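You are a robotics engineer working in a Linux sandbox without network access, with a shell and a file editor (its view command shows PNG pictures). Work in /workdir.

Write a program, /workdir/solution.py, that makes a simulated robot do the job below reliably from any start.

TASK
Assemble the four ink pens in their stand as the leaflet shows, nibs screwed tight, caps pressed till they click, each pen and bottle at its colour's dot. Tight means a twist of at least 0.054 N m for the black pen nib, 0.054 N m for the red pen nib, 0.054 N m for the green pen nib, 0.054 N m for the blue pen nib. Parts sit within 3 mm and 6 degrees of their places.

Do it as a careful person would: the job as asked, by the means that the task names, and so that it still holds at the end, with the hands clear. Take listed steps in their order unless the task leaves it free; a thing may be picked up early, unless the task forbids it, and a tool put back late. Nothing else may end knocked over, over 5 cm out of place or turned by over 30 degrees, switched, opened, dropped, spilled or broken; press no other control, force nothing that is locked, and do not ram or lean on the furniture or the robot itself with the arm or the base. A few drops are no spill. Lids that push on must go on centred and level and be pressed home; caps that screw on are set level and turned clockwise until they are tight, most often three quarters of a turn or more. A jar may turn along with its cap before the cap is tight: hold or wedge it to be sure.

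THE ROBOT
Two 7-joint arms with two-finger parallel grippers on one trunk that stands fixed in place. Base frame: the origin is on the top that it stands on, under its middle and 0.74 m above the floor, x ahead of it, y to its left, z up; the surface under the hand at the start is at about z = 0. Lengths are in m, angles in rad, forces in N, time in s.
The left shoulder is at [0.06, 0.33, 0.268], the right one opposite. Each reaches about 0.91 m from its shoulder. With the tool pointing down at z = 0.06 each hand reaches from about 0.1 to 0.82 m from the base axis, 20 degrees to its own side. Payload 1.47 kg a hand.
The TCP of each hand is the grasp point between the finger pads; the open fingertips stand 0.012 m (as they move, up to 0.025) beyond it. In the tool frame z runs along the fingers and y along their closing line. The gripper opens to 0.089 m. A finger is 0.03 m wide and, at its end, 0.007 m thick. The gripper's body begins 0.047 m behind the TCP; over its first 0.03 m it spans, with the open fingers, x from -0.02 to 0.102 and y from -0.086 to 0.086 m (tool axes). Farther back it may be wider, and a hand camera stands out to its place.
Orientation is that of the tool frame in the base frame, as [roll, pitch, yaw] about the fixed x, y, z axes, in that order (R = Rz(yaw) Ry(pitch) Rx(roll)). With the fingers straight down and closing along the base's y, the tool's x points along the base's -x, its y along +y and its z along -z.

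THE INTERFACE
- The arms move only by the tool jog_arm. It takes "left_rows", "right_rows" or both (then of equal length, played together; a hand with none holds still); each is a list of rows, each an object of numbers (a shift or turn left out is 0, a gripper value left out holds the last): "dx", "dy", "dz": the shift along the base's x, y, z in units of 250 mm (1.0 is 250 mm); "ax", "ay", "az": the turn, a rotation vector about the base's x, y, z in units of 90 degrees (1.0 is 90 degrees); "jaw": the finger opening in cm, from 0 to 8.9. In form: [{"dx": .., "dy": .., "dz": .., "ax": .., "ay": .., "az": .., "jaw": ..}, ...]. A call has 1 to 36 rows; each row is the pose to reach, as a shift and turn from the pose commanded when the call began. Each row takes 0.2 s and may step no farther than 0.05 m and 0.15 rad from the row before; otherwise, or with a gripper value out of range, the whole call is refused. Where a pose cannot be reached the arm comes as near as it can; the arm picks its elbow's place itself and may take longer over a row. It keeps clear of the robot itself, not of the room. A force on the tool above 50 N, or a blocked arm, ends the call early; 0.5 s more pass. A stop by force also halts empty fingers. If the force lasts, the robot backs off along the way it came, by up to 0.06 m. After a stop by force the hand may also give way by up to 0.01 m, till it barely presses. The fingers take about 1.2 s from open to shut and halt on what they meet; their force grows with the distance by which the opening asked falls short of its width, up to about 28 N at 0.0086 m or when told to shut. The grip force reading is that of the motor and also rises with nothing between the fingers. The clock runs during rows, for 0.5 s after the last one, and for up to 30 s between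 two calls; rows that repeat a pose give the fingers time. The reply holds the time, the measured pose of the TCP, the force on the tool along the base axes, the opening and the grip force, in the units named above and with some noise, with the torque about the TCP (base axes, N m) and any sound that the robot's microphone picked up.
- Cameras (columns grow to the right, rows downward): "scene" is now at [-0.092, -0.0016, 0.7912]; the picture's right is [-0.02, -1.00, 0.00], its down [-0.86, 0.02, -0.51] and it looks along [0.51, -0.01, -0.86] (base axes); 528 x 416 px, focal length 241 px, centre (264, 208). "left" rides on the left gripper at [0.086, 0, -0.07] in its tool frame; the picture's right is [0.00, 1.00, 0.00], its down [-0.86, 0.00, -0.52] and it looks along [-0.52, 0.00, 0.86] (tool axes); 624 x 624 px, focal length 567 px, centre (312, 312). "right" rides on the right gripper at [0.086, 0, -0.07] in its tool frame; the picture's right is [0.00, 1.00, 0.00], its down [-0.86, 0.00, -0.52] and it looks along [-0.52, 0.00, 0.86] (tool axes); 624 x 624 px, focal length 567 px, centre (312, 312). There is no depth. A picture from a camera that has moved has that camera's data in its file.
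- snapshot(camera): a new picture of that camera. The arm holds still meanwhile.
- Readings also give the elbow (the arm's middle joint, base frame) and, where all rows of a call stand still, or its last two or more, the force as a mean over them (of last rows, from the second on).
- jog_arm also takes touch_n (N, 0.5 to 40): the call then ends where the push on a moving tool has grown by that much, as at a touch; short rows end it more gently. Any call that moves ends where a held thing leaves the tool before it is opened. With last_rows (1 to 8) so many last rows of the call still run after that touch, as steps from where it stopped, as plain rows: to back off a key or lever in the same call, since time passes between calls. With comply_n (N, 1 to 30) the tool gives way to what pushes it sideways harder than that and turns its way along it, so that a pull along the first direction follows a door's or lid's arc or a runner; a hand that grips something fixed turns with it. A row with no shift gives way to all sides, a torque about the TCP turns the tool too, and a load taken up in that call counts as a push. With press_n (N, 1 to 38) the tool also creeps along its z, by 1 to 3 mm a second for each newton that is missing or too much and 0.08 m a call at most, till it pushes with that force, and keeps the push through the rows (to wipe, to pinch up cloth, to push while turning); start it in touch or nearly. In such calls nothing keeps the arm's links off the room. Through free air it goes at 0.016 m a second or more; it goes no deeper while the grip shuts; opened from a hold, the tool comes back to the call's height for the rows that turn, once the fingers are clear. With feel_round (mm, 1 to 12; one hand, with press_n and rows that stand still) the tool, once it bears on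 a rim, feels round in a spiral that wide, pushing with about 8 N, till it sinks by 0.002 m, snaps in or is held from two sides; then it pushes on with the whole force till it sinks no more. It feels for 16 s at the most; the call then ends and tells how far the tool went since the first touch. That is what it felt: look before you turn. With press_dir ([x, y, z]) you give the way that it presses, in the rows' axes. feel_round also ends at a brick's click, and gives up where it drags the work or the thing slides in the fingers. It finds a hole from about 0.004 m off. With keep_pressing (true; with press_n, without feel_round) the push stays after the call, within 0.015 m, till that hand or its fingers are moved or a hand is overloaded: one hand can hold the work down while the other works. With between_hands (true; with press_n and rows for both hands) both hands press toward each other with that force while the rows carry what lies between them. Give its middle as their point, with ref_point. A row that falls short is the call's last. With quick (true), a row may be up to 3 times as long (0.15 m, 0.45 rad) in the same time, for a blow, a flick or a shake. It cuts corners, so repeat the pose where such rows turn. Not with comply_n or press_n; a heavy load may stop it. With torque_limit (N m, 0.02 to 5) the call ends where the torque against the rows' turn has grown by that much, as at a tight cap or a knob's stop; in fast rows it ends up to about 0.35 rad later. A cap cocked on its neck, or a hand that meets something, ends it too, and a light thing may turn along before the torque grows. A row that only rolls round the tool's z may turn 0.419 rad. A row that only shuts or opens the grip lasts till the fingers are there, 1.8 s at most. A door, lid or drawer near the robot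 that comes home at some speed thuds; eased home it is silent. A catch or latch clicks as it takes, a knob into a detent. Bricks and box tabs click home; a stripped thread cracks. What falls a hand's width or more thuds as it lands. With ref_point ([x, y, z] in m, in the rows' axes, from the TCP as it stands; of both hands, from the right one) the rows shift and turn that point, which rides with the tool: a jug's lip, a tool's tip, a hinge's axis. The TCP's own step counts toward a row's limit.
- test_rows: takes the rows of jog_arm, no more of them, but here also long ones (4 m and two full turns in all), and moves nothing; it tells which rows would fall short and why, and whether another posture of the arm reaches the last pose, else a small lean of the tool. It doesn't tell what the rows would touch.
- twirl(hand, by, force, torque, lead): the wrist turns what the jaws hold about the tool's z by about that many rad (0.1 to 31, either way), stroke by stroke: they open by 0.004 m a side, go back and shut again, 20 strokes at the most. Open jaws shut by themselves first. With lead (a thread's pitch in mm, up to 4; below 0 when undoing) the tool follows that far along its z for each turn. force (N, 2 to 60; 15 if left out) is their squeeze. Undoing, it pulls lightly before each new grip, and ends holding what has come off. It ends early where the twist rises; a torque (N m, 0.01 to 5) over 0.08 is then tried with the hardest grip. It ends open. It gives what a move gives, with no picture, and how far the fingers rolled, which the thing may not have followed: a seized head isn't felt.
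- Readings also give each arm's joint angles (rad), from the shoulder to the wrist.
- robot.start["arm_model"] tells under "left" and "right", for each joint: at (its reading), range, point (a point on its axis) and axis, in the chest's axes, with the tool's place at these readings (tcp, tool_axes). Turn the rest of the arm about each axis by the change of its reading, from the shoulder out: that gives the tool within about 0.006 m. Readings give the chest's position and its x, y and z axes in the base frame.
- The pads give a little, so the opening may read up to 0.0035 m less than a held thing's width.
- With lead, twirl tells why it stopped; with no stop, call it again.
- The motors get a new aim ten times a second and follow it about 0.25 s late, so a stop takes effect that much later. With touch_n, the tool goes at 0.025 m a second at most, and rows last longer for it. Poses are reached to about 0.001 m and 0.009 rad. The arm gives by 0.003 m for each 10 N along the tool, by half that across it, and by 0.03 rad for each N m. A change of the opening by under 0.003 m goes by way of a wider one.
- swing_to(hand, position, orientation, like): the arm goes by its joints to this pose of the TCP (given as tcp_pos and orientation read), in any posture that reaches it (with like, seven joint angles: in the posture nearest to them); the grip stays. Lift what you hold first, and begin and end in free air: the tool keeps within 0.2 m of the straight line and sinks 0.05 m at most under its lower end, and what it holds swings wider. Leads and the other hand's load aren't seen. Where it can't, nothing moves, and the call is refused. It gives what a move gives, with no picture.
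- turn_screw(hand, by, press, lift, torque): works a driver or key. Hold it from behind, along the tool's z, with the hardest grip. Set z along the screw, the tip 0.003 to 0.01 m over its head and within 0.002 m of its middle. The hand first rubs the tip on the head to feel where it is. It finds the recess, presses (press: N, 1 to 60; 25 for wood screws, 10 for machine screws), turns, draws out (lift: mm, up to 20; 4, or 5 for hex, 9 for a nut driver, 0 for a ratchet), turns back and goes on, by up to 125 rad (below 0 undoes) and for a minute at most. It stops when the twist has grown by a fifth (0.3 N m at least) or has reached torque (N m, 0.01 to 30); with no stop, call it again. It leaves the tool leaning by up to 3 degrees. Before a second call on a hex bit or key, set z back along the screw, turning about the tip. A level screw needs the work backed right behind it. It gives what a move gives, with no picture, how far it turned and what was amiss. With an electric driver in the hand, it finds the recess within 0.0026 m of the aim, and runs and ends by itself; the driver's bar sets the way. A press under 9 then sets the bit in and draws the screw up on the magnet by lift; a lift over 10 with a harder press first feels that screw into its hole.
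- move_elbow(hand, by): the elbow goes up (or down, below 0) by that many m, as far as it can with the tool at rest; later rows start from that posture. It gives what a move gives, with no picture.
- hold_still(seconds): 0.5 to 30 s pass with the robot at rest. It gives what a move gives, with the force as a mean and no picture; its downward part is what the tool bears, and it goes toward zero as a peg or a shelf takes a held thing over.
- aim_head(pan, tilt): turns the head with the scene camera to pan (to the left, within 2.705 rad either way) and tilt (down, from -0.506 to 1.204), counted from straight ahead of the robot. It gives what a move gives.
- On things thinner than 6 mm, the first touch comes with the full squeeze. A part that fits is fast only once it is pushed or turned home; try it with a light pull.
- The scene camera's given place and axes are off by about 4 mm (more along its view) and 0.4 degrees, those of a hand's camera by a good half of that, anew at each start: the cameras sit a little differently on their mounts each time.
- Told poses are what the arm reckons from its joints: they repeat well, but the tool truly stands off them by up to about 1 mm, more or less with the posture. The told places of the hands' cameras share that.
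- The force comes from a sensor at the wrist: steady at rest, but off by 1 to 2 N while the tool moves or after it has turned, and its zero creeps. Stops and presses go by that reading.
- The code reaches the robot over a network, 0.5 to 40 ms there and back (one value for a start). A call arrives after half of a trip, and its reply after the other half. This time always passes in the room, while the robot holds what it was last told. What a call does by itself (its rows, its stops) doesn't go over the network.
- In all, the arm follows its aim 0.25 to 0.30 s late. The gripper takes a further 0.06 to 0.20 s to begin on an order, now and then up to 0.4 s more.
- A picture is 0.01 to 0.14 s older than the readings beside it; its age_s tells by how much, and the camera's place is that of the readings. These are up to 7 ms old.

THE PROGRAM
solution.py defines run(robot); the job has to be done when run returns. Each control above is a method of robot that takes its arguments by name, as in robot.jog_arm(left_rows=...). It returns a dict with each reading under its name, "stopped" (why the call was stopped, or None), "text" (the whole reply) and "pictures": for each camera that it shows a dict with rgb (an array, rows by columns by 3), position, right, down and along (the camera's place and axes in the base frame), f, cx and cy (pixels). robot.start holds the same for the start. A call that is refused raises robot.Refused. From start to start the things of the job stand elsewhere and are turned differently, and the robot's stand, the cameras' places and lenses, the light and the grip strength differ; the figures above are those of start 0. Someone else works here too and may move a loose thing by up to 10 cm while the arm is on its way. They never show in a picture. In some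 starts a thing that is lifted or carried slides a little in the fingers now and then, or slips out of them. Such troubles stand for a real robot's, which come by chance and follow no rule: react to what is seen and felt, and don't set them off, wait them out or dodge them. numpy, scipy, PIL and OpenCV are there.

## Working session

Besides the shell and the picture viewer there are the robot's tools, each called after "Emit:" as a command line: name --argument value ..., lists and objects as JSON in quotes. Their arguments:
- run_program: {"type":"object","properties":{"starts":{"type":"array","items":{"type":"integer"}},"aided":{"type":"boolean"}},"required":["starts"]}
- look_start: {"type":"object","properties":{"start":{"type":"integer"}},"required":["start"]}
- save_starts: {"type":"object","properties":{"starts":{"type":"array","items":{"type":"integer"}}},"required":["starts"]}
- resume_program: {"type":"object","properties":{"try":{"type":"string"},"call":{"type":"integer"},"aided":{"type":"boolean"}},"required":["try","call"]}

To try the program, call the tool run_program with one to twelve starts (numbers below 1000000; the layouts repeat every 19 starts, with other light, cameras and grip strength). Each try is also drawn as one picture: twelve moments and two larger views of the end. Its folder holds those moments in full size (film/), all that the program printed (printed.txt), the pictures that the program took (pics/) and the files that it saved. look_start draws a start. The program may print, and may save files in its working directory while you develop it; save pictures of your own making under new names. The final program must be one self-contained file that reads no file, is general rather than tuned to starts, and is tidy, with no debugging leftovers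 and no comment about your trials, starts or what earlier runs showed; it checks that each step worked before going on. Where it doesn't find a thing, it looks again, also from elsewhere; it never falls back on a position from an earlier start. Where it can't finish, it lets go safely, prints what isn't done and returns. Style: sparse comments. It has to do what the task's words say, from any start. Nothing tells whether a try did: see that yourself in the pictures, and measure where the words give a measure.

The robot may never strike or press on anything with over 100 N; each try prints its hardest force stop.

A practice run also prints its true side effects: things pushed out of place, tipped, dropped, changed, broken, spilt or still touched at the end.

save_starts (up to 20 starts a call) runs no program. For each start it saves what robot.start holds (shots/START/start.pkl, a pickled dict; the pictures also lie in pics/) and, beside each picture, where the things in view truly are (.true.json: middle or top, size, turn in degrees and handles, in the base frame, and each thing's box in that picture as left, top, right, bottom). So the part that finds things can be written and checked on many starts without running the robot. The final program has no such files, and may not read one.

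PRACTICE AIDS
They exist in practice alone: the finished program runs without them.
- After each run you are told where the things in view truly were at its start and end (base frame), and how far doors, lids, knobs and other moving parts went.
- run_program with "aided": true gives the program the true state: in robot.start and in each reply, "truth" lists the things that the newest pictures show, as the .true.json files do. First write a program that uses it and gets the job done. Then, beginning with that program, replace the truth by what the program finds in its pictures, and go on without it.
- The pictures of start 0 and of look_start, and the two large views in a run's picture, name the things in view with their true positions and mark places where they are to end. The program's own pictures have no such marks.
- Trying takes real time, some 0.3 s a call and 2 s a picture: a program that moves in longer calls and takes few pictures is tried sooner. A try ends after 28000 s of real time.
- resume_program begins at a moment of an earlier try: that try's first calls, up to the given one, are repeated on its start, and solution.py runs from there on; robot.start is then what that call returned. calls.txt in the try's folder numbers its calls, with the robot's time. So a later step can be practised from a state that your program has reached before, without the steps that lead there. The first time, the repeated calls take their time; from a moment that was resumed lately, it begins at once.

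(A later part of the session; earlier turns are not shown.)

View /workdir/pics/mos.png

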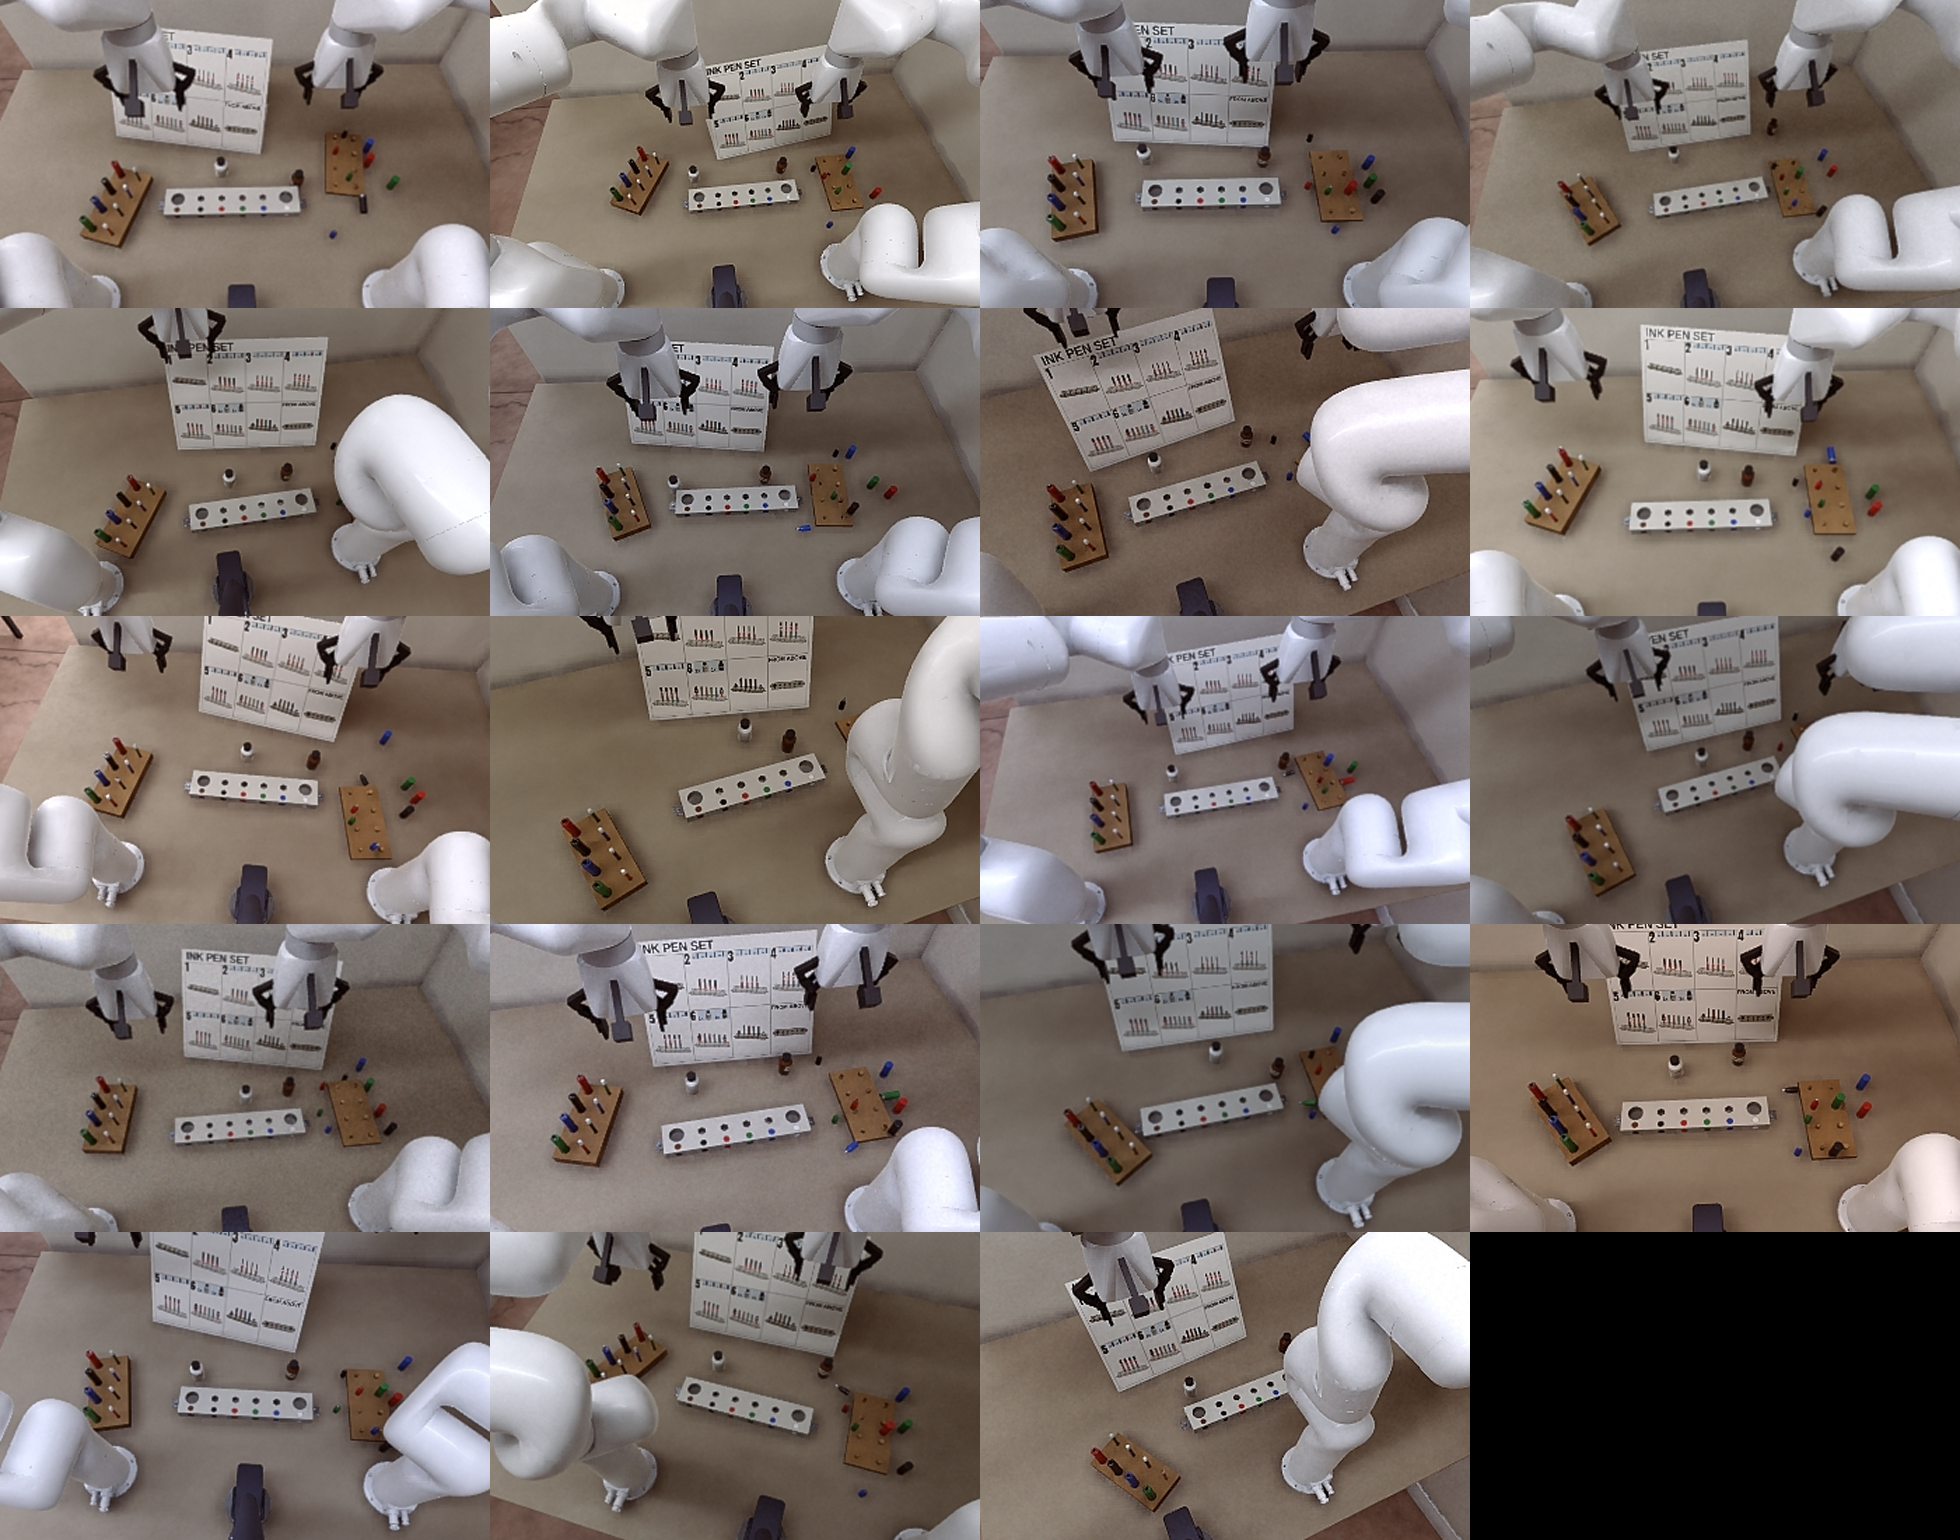

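```bash
cd /workdir; cat > dev/base0.py <<'E'
import numpy as np, cv2, json, pickle, time
from scipy.spatial.transform import Rotation as Rot
DOWN = np.diag([-1., 1., -1.])
def Rz(a): return Rot.from_rotvec([0,0,a]).as_matrix()
def Ry(a): return Rot.from_rotvec([0,a,0]).as_matrix()
def Rx(a): return Rot.from_rotvec([a,0,0]).as_matrix()
class B:
    def __init__(s, robot):
        s.r=robot; s.last=robot.start
    def pose(s,h):
        return np.array(s.last[h+'_tcp_pos']), Rot.from_euler('xyz',s.last[h+'_orientation']).as_matrix()
    def call(s,name,**k):
        r=getattr(s.r,name)(**k)
        if 'left_tcp_pos' in r: s.last=r
        return r
    def move(s,h,p=None,R=None,jaw=None,step=0.04,n=None,hold=0,**k):
        p0,R0=s.pose(h)
        d=np.zeros(3) if p is None else np.array(p)-p0
        w=np.zeros(3) if R is None else Rot.from_matrix(R@R0.T).as_rotvec()
        return s.rel(h,d,w,jaw,step,n,hold,**k)
    def rel(s,h,d=(0,0,0),w=(0,0,0),jaw=None,step=0.04,n=None,hold=0,**k):
        d=np.array(d,float);w=np.array(w,float)
        n=n or max(1,int(np.ceil(max(np.linalg.norm(d)/step,np.linalg.norm(w)/0.14))))
        rows=[]
        for i in list(range(1,n+1))+[n]*hold:
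            a=d*i/n/0.25; b=w*i/n/(np.pi/2)
            row=dict(dx=a[0],dy=a[1],dz=a[2],ax=b[0],ay=b[1],az=b[2])
            if jaw is not None: row['jaw']=jaw*100
            rows.append({a:float(b) for a,b in row.items()})
        return s.call('jog_arm',**{h+'_rows':rows},**k)
    def snap(s,c):
        return s.call('snapshot',camera=c)
E
cat dev/base0.py - > solution.py <<'E'
def run(robot):
    print([a for a in dir(robot) if not a.startswith('_')])
    b=B(robot)
    print(robot.start.get('truth'))
    r=b.move('left',[0.30,0.25,0.33],DOWN)
    print(r['text']); print(r.keys(), r['pictures'].keys()); print(r.get('truth'))
    r=b.move('right',[0.36,-0.35,0.22],DOWN)
    r=b.snap('right'); print(r['text'], r.keys()); print(r.get('truth'))
    b.snap('scene')
    b.move('left',[0.36,0.20,0.36],Ry(-0.45)@DOWN); b.snap('left')
    b.move('left',[0.42,0.20,0.25],Ry(-0.45)@DOWN); b.snap('left')
    b.move('left',[0.42,0.08,0.25],Ry(-0.45)@DOWN); b.snap('left')
    b.move('left',[0.42,-0.02,0.25],Ry(-0.45)@DOWN); b.snap('left')
    b.move('left',[0.30,0.02,0.25],Ry(0.2)@DOWN); r=b.snap('left'); print(r.get('truth'))
    b.move('left',[0.29,0.02,0.12],DOWN); r=b.snap('left'); print(r.get('truth'))
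    b.move('left',[0.29,0.3,0.15],DOWN); r=b.snap('left'); print(r.get('truth'))
    b.move('right',[0.28,-0.31,0.09],DOWN); r=b.snap('right'); print(r.get('truth'))
    b.move('right',[0.40,-0.31,0.09],DOWN); r=b.snap('right'); print(r.get('truth'))
    b.move('right',[0.40,-0.31,0.12],DOWN,jaw=0.02); r=b.snap('right'); print(r['text'])
E
```

```text
(no output)
```

Emit:
run_program --starts '[0]' --aided true

```text
start 0: the program ran to its end; ended at 22 s after 24 calls; force stops 0; side effects: none; picture: runs/003_start0/film.png
truly, at the start (base frame, m): black pen barrel middle [0.33, 0.325, 0.048], turned -106.0 degrees; black ink cartridge middle [0.266, 0.29, 0.044], turned -106.0 degrees; red pen barrel middle [0.38, 0.31, 0.048], turned -106.0 degrees; red ink cartridge middle [0.216, 0.305, 0.044], turned -106.0 degrees; green pen barrel middle [0.231, 0.354, 0.048], turned -106.0 degrees; green ink cartridge middle [0.366, 0.26, 0.044], turned -106.0 degrees; blue pen barrel middle [0.281, 0.34, 0.048], turned -106.0 degrees; blue ink cartridge middle [0.316, 0.275, 0.044], turned -106.0 degrees; sepia ink bottle middle [0.355, -0.149, 0.032], turned 148.0 degrees; pen cleaner bottle middle [0.398, 0.048, 0.032], turned 14.0 degrees; black pen nib middle [0.505, -0.3, 0.033], turned -33.0 degrees; black pen cap middle [0.291, -0.314, 0.01], turned 82.0 degrees; red pen nib middle [0.449, -0.266, 0.033], turned -98.0 degrees; red pen cap middle [0.414, -0.35, 0.024], turned 29.0 degrees; green pen nib middle [0.364, -0.288, 0.033], turned -177.0 degrees; green pen cap middle [0.344, -0.398, 0.024], turned -158.0 degrees
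truly, at the end (base frame, m): black pen barrel middle [0.33, 0.325, 0.048], turned -106.0 degrees; black ink cartridge middle [0.266, 0.29, 0.044], turned -106.0 degrees; red pen barrel middle [0.38, 0.31, 0.048], turned -106.0 degrees; red ink cartridge middle [0.216, 0.305, 0.044], turned -106.0 degrees; green pen barrel middle [0.231, 0.354, 0.048], turned -106.0 degrees; green ink cartridge middle [0.366, 0.26, 0.044], turned -106.0 degrees; blue pen barrel middle [0.281, 0.34, 0.048], turned -106.0 degrees; blue ink cartridge middle [0.316, 0.275, 0.044], turned -106.0 degrees; sepia ink bottle middle [0.355, -0.149, 0.032], turned 148.0 degrees; pen cleaner bottle middle [0.398, 0.048, 0.032], turned 14.0 degrees; black pen nib middle [0.505, -0.3, 0.033], turned -33.0 degrees; black pen cap middle [0.291, -0.314, 0.01], turned 82.0 degrees; red pen nib middle [0.449, -0.266, 0.033], turned -98.0 degrees; red pen cap middle [0.414, -0.35, 0.024], turned 29.0 degrees; green pen nib middle [0.364, -0.288, 0.033], turned -177.0 degrees; green pen cap middle [0.344, -0.398, 0.024], turned -158.0 degrees
me': 'blue pen nib', 'centre': [0.21, -0.224, 0.021], 'size': [0.015, 0.015, 0.042], 'yaw': 157.0, 'tilt': 0, 'foot_top_z': [0.0, 0.042]}]
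[{'name': 'black pen barrel', 'centre': [0.33, 0.325, 0.048], 'size': [0.017, 0.02, 0.084], 'yaw': -106.0, 'tilt': 0, 'foot_top_z': [0.006, 0.09]}, {'name': 'black ink cartridge', 'centre': [0.266, 0.29, 0.044], 'size': [0.009, 0.009, 0.076], 'yaw': -106.0, 'tilt': 0, 'foot_top_z': [0.006, 0.082]}, {'name': 'red pen barrel', 'centre': [0.38, 0.31, 0.048], 'size': [0.017, 0.02, 0.084], 'yaw': -106.0, 'tilt': 0, 'foot_top_z': [0.006, 0.09]}, {'name': 'red ink cartridge', 'centre': [0.216, 0.305, 0.044], 'size': [0.009, 0.009, 0.076], 'yaw': -106.0, 'tilt': 0, 'foot_top_z': [0.006, 0.082]}, {'name': 'green pen barrel', 'centre': [0.231, 0.354, 0.048], 'size': [0.017, 0.02, 0.084], 'yaw': -106.0, 'tilt': 0, 'foot_top_z': [0.006, 0.09]}, {'name': 'green ink cartridge', 'centre': [0.366, 0.26, 0.044], 'size': [0.009, 0.009, 0.076], 'yaw': -106.0, 'tilt': 0, 'foot_top_z': [0.006, 0.082]}, {'name': 'blue pen barrel', 'centre': [0.281, 0.34, 0.048], 'size': [0.017, 0.02, 0.084], 'yaw': -106.0, 'tilt': 0, 'foot_top_z': [0.006, 0.09]}, {'name': 'blue ink cartridge', 'centre': [0.316, 0.275, 0.044], 'size': [0.009, 0.009, 0.076], 'yaw': -106.0, 'tilt': 0, 'foot_top_z': [0.006, 0.082]}, {'name': 'sepia ink bottle', 'centre': [0.355, -0.149, 0.032], 'size': [0.034, 0.034, 0.064], 'yaw': 148.0, 'tilt': 0, 'foot_top_z': [0.0, 0.064]}, {'name': 'pen cleaner bottle', 'centre': [0.398, 0.048, 0.032], 'size': [0.034, 0.034, 0.064], 'yaw': 14.0, 'tilt': 0, 'foot_top_z': [0.0, 0.064]}, {'name': 'black pen nib', 'centre': [0.505, -0.3, 0.033], 'size': [0.015, 0.015, 0.042], 'yaw': -33.0, 'tilt': 0, 'foot_top_z': [0.012, 0.054]}, {'name': 'black pen cap', 'centre': [0.291, -0.314, 0.01], 'size': [0.02, 0.02, 0.048], 'yaw': 82.0, 'tilt': 90, 'foot_top_z': [-0.002, 0.021]}, {'name': 'red pen nib',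 'centre': [0.449, -0.266, 0.033], 'size': [0.015, 0.015, 0.042], 'yaw': -98.0, 'tilt': 0, 'foot_top_z': [0.012, 0.054]}, {'name': 'red pen cap', 'centre': [0.414, -0.35, 0.024], 'size': [0.02, 0.02, 0.048], 'yaw': 29.0, 'tilt': 0, 'foot_top_z': [0.0, 0.048]}, {'name': 'green pen nib', 'centre': [0.364, -0.288, 0.033], 'size': [0.015, 0.015, 0.042], 'yaw': -177.0, 'tilt': 0, 'foot_top_z': [0.012, 0.054]}, {'name': 'green pen cap', 'centre': [0.344, -0.398, 0.024], 'size': [0.02, 0.02, 0.048], 'yaw': -158.0, 'tilt': 0, 'foot_top_z': [0.0, 0.048]}]
taken
```

```bash
cd /workdir/runs/003_start0; ls . pics film; cat calls.txt | cut -c1-200; cut -c1-400 printed.txt; cat pics/*left.json | tail -1; grep -o "'name': '[a-z ]*'" printed.txt | sort | uniq -c; grep -o "{'name': '[a-z ]*\(stand\|holder\|leaflet\)'[^}]*}" printed.txt | sort -u
```

```text
.:
calls.txt
film
film.png
pics
printed.txt
solution.py

film:
00_0s.png
01_0s.png
02_3s.png
03_3s.png
04_9s.png
05_9s.png
06_16s.png
07_16s.png
08_22s.png
09_22s.png
10_22s.png
11_22s.png

pics:
000_left.json
000_left.png
000_right.json
000_right.png
000_scene.json
000_scene.png
003_right.json
003_right.png
004_scene.json
004_scene.png
006_left.json
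006_left.png
008_left.json
008_left.png
010_left.json
010_left.png
013_left.json
013_left.png
015_left.json
015_left.png
017_left.json
017_left.png
020_left.json
020_left.png
022_right.json
022_right.png
024_right.json
024_right.png
027_right.json
027_right.png
1 1.2 s jog_arm
2 2.8 s jog_arm
3 2.8 s snapshot
4 2.8 s snapshot
5 4.2 s jog_arm
6 4.2 s snapshot
7 5.6 s jog_arm
8 5.6 s snapshot
9 7.0 s jog_arm
10 7.0 s snapshot
11 9.0 s jog_arm
12 9.0 s snapshot
13 11.4 s jog_arm
14 11.4 s snapshot
15 12.8 s jog_arm
16 12.8 s snapshot
17 15.7 s jog_arm
18 15.8 s snapshot
19 17.9 s jog_arm
20 17.9 s snapshot
21 19.9 s jog_arm
22 19.9 s snapshot
23 22.0 s jog_arm
24 22.1 s snapshot
['Refused', 'start']
[{'name': 'black pen barrel', 'centre': [0.33, 0.325, 0.048], 'size': [0.017, 0.02, 0.084], 'yaw': -106.0, 'tilt': 0, 'foot_top_z': [0.006, 0.09]}, {'name': 'black ink cartridge', 'centre': [0.266, 0.29, 0.044], 'size': [0.009, 0.009, 0.076], 'yaw': -106.0, 'tilt': 0, 'foot_top_z': [0.006, 0.082]}, {'name': 'red pen barrel', 'centre': [0.38, 0.31, 0.048], 'size': [0.017, 0.02, 0.084], 'yaw': -106.
t: 1.2
left_tcp_pos: [0.3, 0.2502, 0.3297]
left_orientation: [-3.138, 0.003, 3.14]
left_ft_force: [-0.1, 0.1, 0.4]
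left_ft_torque: [-0.01, -0.01, -0.01]
left_opening: 0.089
left_finger_force: 0.1
left_joint angles: [0.953, -0.876, -0.386, 2.381, -0.291, 1.592, -2.452]
left_elbow: [-0.0361, 0.499, 0.4929]
right_tcp_pos: [0.4194, -0.1952, 0.2629]
right_orientation: [-3.14, 0.0, 3.141]
right_ft_force: [0.0, -0.2, 0.0]
right_ft_torque: [0.04, -0.01, 0.0]
right_opening: 0.089
right_finger_force: 0.1
right_joint angles: [1.407, -0.525, -0.878, 2.236, -0.415, 1.285, -2.417]
right_elbow: [0.0811, -0.4528, 0.538]
left joints allow a turn about the tool's z of: [1.92, -6.283]
chest position: [-0.0, 0.0001, 0.268]
chest axes: [[1.0, 0.0, 0.0], [0.0, 1.0, 0.0], [0.0, 0.0, 1.0]]
head pan, tilt: [-0.023, 1.037]
dict_keys(['stopped', 'text', 't', 'left_tcp_pos', 'left_orientation', 'left_ft_force', 'left_ft_torque', 'left_opening', 'left_finger_force', 'left_joint angles', 'left_elbow', 'right_tcp_pos', 'right_orientation', 'right_ft_force', 'right_ft_torque', 'right_opening', 'right_finger_force', 'right_joint angles', 'right_elbow', "left joints allow a turn about the tool's z of", 'chest position', 'ch
[{'name': 'black pen barrel', 'centre': [0.33, 0.325, 0.048], 'size': [0.017, 0.02, 0.084], 'yaw': -106.0, 'tilt': 0, 'foot_top_z': [0.006, 0.09]}, {'name': 'black ink cartridge', 'centre': [0.266, 0.29, 0.044], 'size': [0.009, 0.009, 0.076], 'yaw': -106.0, 'tilt': 0, 'foot_top_z': [0.006, 0.082]}, {'name': 'red pen barrel', 'centre': [0.38, 0.31, 0.048], 'size': [0.017, 0.02, 0.084], 'yaw': -106.
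taken dict_keys(['stopped', 'text', 'taken', 'truth', 'pictures'])
[{'name': 'black pen barrel', 'centre': [0.33, 0.325, 0.048], 'size': [0.017, 0.02, 0.084], 'yaw': -106.0, 'tilt': 0, 'foot_top_z': [0.006, 0.09]}, {'name': 'black ink cartridge', 'centre': [0.266, 0.29, 0.044], 'size': [0.009, 0.009, 0.076], 'yaw': -106.0, 'tilt': 0, 'foot_top_z': [0.006, 0.082]}, {'name': 'red pen barrel', 'centre': [0.38, 0.31, 0.048], 'size': [0.017, 0.02, 0.084], 'yaw': -106.
[{'name': 'black pen barrel', 'centre': [0.33, 0.325, 0.048], 'size': [0.017, 0.02, 0.084], 'yaw': -106.0, 'tilt': 0, 'foot_top_z': [0.006, 0.09]}, {'name': 'black ink cartridge', 'centre': [0.266, 0.29, 0.044], 'size': [0.009, 0.009, 0.076], 'yaw': -106.0, 'tilt': 0, 'foot_top_z': [0.006, 0.082]}, {'name': 'red pen barrel', 'centre': [0.38, 0.31, 0.048], 'size': [0.017, 0.02, 0.084], 'yaw': -106.
[{'name': 'black pen barrel', 'centre': [0.33, 0.325, 0.048], 'size': [0.017, 0.02, 0.084], 'yaw': -106.0, 'tilt': 0, 'foot_top_z': [0.006, 0.09]}, {'name': 'black ink cartridge', 'centre': [0.266, 0.29, 0.044], 'size': [0.009, 0.009, 0.076], 'yaw': -106.0, 'tilt': 0, 'foot_top_z': [0.006, 0.082]}, {'name': 'red pen barrel', 'centre': [0.38, 0.31, 0.048], 'size': [0.017, 0.02, 0.084], 'yaw': -106.
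[{'name': 'black pen barrel', 'centre': [0.33, 0.325, 0.048], 'size': [0.017, 0.02, 0.084], 'yaw': -106.0, 'tilt': 0, 'foot_top_z': [0.006, 0.09]}, {'name': 'black ink cartridge', 'centre': [0.266, 0.29, 0.044], 'size': [0.009, 0.009, 0.076], 'yaw': -106.0, 'tilt': 0, 'foot_top_z': [0.006, 0.082]}, {'name': 'red pen barrel', 'centre': [0.38, 0.31, 0.048], 'size': [0.017, 0.02, 0.084], 'yaw': -106.
[{'name': 'black pen barrel', 'centre': [0.33, 0.325, 0.048], 'size': [0.017, 0.02, 0.084], 'yaw': -106.0, 'tilt': 0, 'foot_top_z': [0.006, 0.09]}, {'name': 'black ink cartridge', 'centre': [0.266, 0.29, 0.044], 'size': [0.009, 0.009, 0.076], 'yaw': -106.0, 'tilt': 0, 'foot_top_z': [0.006, 0.082]}, {'name': 'red pen barrel', 'centre': [0.38, 0.31, 0.048], 'size': [0.017, 0.02, 0.084], 'yaw': -106.
[{'name': 'black pen barrel', 'centre': [0.33, 0.325, 0.048], 'size': [0.017, 0.02, 0.084], 'yaw': -106.0, 'tilt': 0, 'foot_top_z': [0.006, 0.09]}, {'name': 'black ink cartridge', 'centre': [0.266, 0.29, 0.044], 'size': [0.009, 0.009, 0.076], 'yaw': -106.0, 'tilt': 0, 'foot_top_z': [0.006, 0.082]}, {'name': 'red pen barrel', 'centre': [0.38, 0.31, 0.048], 'size': [0.017, 0.02, 0.084], 'yaw': -106.
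taken
{"position": [0.2739, 0.1556, 0.3879], "right": [0.0007, 1.0, -0.0014], "down": [0.8558, 0.0001, 0.5173], "along": [0.5173, -0.0016, -0.8558], "f": 567.0, "cx": 312.0, "cy": 312.0, "age_s": 0.024}{"position": [0.253, 0.1983, 0.3875], "right": [-0.0038, 1.0, 0.0005], "down": [0.548, 0.0017, 0.8365], "along": [0.8364, 0.0035, -0.548], "f": 567.0, "cx": 312.0, "cy": 312.0, "age_s": 0.029}{"position": [0.3118, 0.1997, 0.2756], "right": [0.0022, 1.0, 0.001], "down": [0.544, -0.002, 0.839], "along": [0.839, -0.0013, -0.544], "f": 567.0, "cx": 312.0, "cy": 312.0, "age_s": 0.032}{"position": [0.3122, 0.0784, 0.2773], "right": [0.002, 1.0, -0.0027], "down": [0.543, 0.0013, 0.8398], "along": [0.8398, -0.0033, -0.543], "f": 567.0, "cx": 312.0, "cy": 312.0, "age_s": 0.025}{"position": [0.3133, -0.0188, 0.2771], "right": [0.0022, 1.0, -0.0063], "down": [0.5436, 0.004, 0.8394], "along": [0.8394, -0.0054, -0.5436], "f": 567.0, "cx": 312.0, "cy": 312.0, "age_s": 0.042}{"position": [0.2305, 0.0187, 0.3364], "right": [0.0029, 1.0, -0.0007], "down": [0.9432, -0.0025, 0.3325], "along": [0.3324, -0.0016, -0.9432], "f": 567.0, "cx": 312.0, "cy": 312.0, "age_s": 0.037}{"position": [0.2046, 0.0186, 0.1904], "right": [-0.0023, 1.0, 0.0], "down": [0.8573, 0.002, 0.5149], "along": [0.5149, 0.0012, -0.8573], "f": 567.0, "cx": 312.0, "cy": 312.0, "age_s": 0.04}{"position": [0.2056, 0.2987, 0.2224], "right": [-0.0012, 1.0, -0.001], "down": [0.8554, 0.0016, 0.518], "along": [0.518, -0.0002, -0.8554], "f": 567.0, "cx": 312.0, "cy": 312.0, "age_s": 0.016}      8 'name': 'black ink cartridge'
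      8 'name': 'black pen barrel'
      8 'name': 'black pen cap'
      7 'name': 'black pen nib'
      6 'name': 'blue ink cartridge'
      8 'name': 'blue pen barrel'
      2 'name': 'blue pen cap'
      3 'name': 'blue pen nib'
      6 'name': 'green ink cartridge'
      8 'name': 'green pen barrel'
      8 'name': 'green pen cap'
      8 'name': 'green pen nib'
      8 'name': 'pen cleaner bottle'
      8 'name': 'red ink cartridge'
      8 'name': 'red pen barrel'
      8 'name': 'red pen cap'
      8 'name': 'red pen nib'
      8 'name': 'sepia ink bottle'
```

View /workdir/runs/003_start0/film.png

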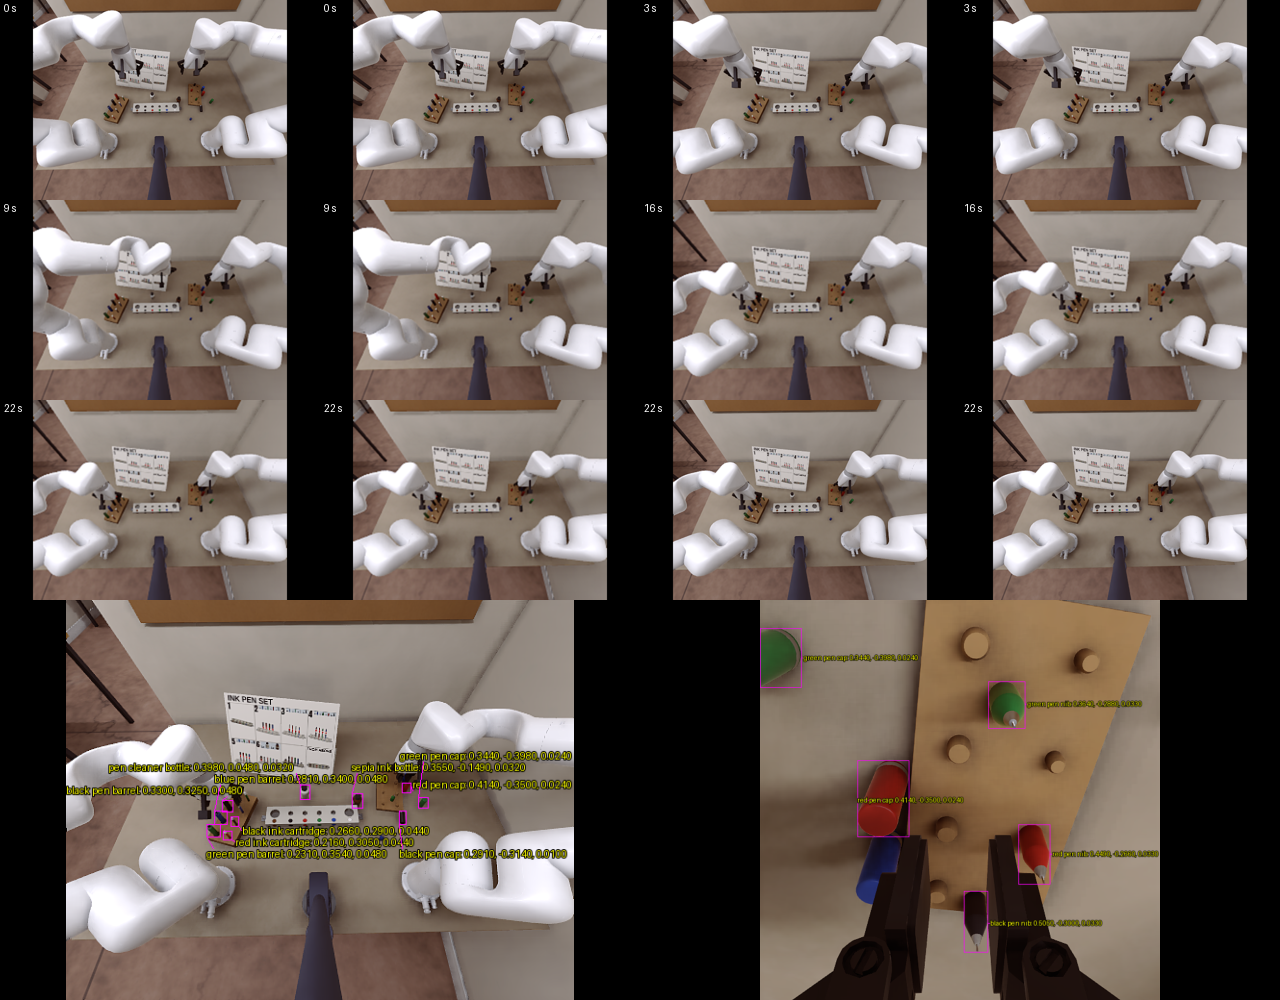

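```bash
cd /workdir; cat > dev/mos.py <<'E'
import sys,cv2,numpy as np
# mos.py out cols scale rot files...
out,cols,sc,rot=sys.argv[1],int(sys.argv[2]),float(sys.argv[3]),int(sys.argv[4])
ims=[]
for f in sys.argv[5:]:
    im=cv2.imread(f)
    if rot and 'scene' not in f: im=im[::-1,::-1]
    im=cv2.resize(im,None,fx=sc,fy=sc,interpolation=cv2.INTER_CUBIC if sc>1 else cv2.INTER_AREA)
    cv2.putText(im,'/'.join(f.split('/')[-3::2])[-28:-4],(3,12),0,0.42,(0,255,255),1)
    ims.append(im)
H=max(i.shape[0] for i in ims);W=max(i.shape[1] for i in ims)
ims=[np.pad(i,((0,H-i.shape[0]),(0,W-i.shape[1]),(0,0))) for i in ims]
while len(ims)%cols: ims.append(ims[0]*0)
cv2.imwrite('/workdir/pics/'+out+'.png',np.vstack([np.hstack(ims[i:i+cols]) for i in range(0,len(ims),cols)]))
E
P=runs/003_start0/pics; python3 dev/mos.py a 2 1.5 1 $P/006_left.png $P/008_left.png $P/010_left.png $P/013_left.png; python3 dev/mos.py b 3 1 1 $P/015_left.png $P/017_left.png $P/020_left.png $P/003_right.png $P/022_right.png $P/024_right.png; grep -A0 "^dict_keys" runs/003_start0/printed.txt
```

```text
dict_keys(['stopped', 'text', 't', 'left_tcp_pos', 'left_orientation', 'left_ft_force', 'left_ft_torque', 'left_opening', 'left_finger_force', 'left_joint angles', 'left_elbow', 'right_tcp_pos', 'right_orientation', 'right_ft_force', 'right_ft_torque', 'right_opening', 'right_finger_force', 'right_joint angles', 'right_elbow', "left joints allow a turn about the tool's z of", 'chest position', 'chest axes', 'head pan, tilt', 'truth', 'pictures']) dict_keys([])
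```

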